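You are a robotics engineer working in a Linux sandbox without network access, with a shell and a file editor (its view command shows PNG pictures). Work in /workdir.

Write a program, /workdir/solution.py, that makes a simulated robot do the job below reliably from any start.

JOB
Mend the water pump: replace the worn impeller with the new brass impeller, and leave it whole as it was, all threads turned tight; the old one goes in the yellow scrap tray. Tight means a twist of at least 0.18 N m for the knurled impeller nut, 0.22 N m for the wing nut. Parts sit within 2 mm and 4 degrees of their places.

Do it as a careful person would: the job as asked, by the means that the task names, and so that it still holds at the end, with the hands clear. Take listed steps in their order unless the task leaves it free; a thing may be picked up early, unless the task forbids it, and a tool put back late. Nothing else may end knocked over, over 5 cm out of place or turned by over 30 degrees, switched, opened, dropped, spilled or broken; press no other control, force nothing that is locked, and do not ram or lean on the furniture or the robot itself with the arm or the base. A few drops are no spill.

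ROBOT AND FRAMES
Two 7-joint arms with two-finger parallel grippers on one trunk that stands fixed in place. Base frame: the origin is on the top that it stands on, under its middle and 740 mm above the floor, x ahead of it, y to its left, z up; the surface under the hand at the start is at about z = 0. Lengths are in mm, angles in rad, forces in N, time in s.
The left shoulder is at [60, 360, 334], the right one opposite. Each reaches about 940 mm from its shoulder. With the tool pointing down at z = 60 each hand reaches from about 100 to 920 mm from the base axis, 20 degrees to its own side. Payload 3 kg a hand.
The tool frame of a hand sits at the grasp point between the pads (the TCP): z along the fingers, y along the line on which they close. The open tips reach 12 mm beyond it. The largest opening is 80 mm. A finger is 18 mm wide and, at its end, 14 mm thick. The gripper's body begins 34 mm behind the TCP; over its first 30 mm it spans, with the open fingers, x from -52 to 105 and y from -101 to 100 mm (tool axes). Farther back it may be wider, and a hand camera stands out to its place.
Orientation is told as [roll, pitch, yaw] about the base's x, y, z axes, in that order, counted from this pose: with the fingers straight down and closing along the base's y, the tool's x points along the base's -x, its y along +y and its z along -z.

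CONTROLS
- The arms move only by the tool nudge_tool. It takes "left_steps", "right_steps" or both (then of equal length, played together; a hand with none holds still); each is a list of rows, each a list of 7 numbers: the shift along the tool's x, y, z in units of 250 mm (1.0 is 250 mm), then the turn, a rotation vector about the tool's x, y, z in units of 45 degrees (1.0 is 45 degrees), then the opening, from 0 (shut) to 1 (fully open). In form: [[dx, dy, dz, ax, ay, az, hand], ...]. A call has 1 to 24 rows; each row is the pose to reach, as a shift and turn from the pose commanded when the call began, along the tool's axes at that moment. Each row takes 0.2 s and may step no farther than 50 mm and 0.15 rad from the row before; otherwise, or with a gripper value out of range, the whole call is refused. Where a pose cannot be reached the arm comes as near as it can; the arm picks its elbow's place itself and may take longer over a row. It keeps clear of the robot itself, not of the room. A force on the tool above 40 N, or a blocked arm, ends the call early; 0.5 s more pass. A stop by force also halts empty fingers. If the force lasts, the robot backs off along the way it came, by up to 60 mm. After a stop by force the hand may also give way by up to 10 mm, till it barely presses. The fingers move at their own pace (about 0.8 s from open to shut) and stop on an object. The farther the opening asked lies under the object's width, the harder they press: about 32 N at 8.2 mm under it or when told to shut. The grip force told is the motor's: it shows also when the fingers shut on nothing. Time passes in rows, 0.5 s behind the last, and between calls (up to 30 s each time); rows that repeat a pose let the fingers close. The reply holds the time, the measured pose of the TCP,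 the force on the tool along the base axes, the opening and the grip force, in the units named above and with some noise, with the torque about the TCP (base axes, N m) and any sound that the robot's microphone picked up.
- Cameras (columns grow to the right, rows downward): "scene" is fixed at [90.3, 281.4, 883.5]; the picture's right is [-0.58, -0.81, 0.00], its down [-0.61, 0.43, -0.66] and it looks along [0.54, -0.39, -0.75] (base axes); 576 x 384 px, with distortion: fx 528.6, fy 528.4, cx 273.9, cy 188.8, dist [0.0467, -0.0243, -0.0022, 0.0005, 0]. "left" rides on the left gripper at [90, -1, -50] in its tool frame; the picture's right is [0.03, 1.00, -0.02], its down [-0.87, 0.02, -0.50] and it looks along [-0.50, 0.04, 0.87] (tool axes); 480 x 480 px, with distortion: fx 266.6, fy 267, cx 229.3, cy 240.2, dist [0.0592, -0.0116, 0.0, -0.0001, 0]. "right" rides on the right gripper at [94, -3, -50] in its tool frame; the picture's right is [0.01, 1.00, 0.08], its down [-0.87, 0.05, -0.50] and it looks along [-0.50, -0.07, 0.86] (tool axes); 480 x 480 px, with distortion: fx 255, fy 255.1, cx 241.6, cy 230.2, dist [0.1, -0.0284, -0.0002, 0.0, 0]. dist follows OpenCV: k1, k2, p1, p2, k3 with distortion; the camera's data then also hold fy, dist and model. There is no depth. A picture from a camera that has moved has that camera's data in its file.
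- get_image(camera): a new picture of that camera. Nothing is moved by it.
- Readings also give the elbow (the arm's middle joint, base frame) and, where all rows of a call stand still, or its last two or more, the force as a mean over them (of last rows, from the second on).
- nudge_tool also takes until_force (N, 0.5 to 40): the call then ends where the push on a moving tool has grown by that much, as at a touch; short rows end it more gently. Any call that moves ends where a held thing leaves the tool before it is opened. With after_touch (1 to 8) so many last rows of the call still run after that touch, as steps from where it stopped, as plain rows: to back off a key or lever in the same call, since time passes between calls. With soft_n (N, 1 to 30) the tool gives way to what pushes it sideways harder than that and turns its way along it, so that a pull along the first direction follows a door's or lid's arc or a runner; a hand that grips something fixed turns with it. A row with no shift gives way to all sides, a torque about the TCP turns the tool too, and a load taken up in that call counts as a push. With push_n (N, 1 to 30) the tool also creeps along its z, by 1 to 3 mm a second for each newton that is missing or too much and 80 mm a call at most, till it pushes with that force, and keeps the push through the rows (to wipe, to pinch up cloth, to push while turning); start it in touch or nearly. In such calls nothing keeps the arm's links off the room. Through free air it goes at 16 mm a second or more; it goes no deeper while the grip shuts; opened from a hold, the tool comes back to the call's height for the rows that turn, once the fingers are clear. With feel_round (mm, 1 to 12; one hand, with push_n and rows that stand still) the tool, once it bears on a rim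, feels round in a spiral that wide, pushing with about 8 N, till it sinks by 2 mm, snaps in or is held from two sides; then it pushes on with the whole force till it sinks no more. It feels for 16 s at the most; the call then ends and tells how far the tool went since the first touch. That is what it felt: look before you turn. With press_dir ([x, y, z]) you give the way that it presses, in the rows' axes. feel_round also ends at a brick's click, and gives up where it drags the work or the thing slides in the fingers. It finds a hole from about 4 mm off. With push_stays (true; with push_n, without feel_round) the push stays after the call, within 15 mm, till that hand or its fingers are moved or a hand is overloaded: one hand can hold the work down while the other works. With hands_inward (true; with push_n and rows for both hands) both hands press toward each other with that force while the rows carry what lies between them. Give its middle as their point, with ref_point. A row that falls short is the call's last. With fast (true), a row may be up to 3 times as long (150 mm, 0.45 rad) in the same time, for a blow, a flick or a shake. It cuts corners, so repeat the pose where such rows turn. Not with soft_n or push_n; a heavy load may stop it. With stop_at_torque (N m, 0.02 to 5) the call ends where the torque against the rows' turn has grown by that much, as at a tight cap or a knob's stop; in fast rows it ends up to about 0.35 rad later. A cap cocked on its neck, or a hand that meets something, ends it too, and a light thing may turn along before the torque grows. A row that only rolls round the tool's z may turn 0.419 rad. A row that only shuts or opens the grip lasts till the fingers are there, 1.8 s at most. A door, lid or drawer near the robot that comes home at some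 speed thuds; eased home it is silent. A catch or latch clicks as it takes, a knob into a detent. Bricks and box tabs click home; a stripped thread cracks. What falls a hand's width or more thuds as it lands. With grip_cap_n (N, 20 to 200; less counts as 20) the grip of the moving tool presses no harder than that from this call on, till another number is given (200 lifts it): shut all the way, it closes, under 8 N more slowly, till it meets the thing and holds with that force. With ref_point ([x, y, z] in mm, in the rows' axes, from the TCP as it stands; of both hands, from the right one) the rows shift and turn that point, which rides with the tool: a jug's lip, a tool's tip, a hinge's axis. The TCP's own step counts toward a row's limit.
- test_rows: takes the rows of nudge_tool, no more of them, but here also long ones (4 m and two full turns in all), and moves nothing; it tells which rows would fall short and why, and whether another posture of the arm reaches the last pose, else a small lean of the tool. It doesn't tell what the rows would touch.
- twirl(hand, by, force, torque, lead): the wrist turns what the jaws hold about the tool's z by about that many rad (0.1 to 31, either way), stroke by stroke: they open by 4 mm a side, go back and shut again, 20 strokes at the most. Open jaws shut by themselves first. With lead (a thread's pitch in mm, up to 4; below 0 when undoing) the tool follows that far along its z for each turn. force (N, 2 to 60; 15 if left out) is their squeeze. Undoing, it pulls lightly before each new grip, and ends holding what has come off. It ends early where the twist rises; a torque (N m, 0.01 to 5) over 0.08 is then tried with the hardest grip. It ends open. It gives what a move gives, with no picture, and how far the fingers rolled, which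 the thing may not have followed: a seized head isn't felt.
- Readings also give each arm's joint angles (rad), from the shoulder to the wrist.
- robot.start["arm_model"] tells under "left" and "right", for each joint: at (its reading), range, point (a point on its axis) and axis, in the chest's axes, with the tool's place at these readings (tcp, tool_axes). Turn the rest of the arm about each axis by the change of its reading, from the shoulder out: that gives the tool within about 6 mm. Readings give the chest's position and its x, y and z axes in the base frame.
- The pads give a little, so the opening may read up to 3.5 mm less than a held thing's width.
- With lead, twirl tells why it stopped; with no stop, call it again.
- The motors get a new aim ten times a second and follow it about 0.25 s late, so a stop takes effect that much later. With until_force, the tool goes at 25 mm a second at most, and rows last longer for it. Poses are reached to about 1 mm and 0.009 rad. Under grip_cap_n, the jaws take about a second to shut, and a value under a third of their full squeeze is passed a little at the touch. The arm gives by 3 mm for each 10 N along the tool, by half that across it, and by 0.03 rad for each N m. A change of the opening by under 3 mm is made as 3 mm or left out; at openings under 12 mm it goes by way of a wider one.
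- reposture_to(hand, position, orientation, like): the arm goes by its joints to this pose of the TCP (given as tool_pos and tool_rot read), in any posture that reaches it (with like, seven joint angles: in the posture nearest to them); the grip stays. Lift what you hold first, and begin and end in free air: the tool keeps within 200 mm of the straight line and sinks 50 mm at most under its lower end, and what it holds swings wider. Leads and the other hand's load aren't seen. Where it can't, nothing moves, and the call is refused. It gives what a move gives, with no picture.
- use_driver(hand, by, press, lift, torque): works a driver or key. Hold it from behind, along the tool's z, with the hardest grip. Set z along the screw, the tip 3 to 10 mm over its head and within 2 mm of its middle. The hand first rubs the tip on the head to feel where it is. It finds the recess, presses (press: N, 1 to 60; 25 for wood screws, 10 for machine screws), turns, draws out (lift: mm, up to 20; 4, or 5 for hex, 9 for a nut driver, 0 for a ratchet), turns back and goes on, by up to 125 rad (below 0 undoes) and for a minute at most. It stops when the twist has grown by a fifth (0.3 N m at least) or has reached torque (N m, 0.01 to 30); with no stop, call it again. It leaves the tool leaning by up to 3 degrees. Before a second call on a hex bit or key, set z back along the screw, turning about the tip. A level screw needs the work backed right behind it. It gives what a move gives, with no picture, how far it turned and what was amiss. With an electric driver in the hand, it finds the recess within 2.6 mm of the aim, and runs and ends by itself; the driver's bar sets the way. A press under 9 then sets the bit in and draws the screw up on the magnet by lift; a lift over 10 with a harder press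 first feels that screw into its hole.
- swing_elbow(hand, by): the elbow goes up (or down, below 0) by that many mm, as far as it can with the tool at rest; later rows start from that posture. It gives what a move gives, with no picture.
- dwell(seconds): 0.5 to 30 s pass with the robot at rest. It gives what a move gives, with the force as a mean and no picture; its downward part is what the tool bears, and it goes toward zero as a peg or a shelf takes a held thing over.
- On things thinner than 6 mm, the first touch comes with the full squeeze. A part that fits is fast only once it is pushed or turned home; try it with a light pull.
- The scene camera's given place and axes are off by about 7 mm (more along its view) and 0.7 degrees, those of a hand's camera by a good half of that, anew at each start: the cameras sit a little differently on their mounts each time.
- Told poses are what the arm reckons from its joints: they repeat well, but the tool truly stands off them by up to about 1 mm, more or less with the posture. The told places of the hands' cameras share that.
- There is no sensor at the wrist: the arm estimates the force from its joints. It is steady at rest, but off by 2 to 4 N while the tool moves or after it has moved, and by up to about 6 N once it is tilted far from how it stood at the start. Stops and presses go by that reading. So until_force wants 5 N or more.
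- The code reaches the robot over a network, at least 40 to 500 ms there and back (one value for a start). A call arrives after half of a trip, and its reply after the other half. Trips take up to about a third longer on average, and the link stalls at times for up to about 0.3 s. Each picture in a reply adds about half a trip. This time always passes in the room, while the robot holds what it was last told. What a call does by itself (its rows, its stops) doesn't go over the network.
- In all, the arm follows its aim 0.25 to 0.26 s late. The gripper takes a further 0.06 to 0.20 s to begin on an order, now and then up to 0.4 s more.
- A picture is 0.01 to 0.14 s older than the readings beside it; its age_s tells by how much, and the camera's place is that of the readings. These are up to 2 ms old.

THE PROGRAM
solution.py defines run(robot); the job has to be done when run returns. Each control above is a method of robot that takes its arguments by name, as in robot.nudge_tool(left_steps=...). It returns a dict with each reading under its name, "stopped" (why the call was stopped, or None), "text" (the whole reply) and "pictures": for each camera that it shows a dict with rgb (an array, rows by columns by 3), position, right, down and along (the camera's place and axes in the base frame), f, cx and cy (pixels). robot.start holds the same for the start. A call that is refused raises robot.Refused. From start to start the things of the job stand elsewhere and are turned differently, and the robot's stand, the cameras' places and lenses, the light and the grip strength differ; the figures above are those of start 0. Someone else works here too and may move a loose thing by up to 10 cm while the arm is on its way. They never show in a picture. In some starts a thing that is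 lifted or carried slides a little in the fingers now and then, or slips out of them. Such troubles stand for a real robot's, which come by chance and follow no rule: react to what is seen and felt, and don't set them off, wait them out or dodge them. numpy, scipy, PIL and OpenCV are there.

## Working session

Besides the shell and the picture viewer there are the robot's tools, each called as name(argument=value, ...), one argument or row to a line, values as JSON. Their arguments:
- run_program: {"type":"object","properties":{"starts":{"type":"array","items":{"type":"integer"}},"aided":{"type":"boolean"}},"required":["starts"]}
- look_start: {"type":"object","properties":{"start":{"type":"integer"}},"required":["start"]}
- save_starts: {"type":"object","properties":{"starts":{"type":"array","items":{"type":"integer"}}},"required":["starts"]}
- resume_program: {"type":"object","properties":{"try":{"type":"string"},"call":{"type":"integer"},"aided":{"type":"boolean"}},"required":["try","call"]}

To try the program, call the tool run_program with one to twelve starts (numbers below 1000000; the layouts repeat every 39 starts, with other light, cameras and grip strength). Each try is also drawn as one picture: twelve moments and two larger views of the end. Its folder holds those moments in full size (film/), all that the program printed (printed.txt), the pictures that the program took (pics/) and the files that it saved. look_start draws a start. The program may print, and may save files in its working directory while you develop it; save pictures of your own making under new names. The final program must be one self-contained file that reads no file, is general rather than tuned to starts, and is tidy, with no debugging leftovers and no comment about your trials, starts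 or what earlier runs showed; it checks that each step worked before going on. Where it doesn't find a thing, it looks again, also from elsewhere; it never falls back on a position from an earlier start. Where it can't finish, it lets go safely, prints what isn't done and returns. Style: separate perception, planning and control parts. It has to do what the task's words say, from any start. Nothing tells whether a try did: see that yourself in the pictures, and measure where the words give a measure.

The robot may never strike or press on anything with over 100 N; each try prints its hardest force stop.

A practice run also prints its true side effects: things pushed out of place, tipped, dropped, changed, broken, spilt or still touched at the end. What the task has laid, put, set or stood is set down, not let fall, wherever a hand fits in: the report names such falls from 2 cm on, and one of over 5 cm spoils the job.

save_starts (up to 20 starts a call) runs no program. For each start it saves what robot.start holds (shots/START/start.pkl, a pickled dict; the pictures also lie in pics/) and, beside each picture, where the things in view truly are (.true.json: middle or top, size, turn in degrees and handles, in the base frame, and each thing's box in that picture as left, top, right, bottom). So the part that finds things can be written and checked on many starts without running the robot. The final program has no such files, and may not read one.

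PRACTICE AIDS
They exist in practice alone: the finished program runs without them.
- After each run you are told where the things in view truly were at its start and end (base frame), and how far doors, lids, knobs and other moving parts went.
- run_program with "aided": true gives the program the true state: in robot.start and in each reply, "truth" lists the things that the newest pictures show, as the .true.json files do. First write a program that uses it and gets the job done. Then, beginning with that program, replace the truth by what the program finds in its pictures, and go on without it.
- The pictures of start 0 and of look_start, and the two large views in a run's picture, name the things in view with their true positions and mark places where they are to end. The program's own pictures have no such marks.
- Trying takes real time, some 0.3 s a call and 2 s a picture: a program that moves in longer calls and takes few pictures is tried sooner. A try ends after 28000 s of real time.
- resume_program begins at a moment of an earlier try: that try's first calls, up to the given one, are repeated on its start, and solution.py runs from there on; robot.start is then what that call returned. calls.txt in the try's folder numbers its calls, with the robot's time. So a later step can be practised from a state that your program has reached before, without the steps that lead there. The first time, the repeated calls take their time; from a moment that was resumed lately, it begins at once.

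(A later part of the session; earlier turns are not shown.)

View /workdir/dev/inside_067b.png

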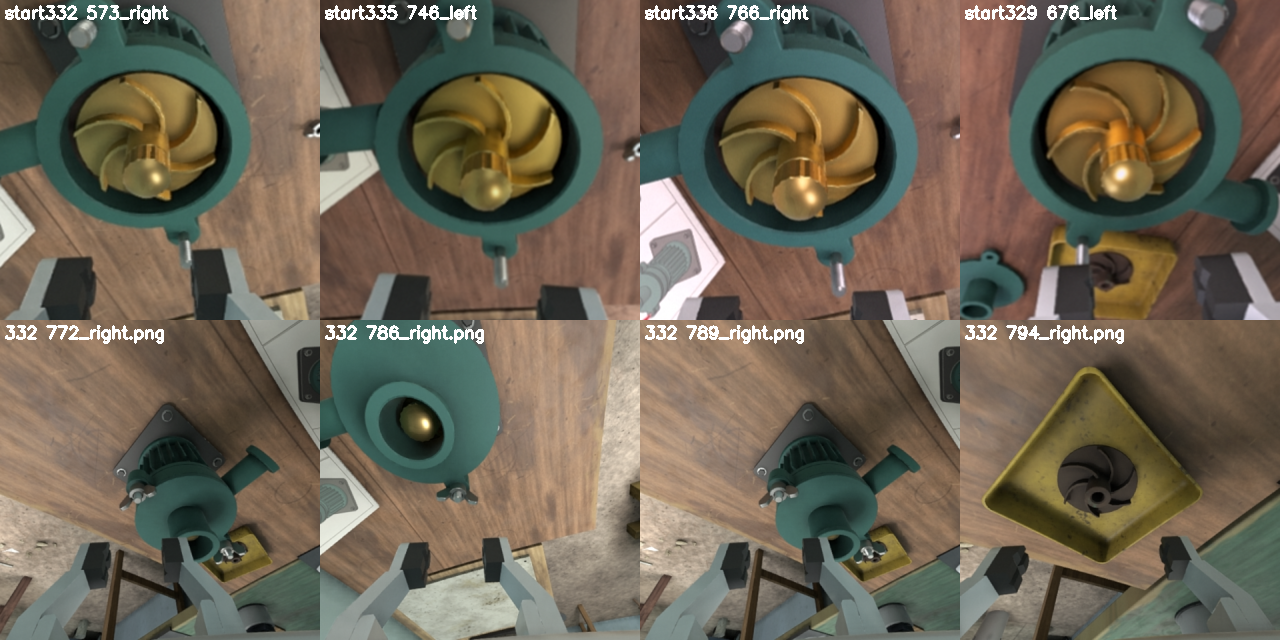

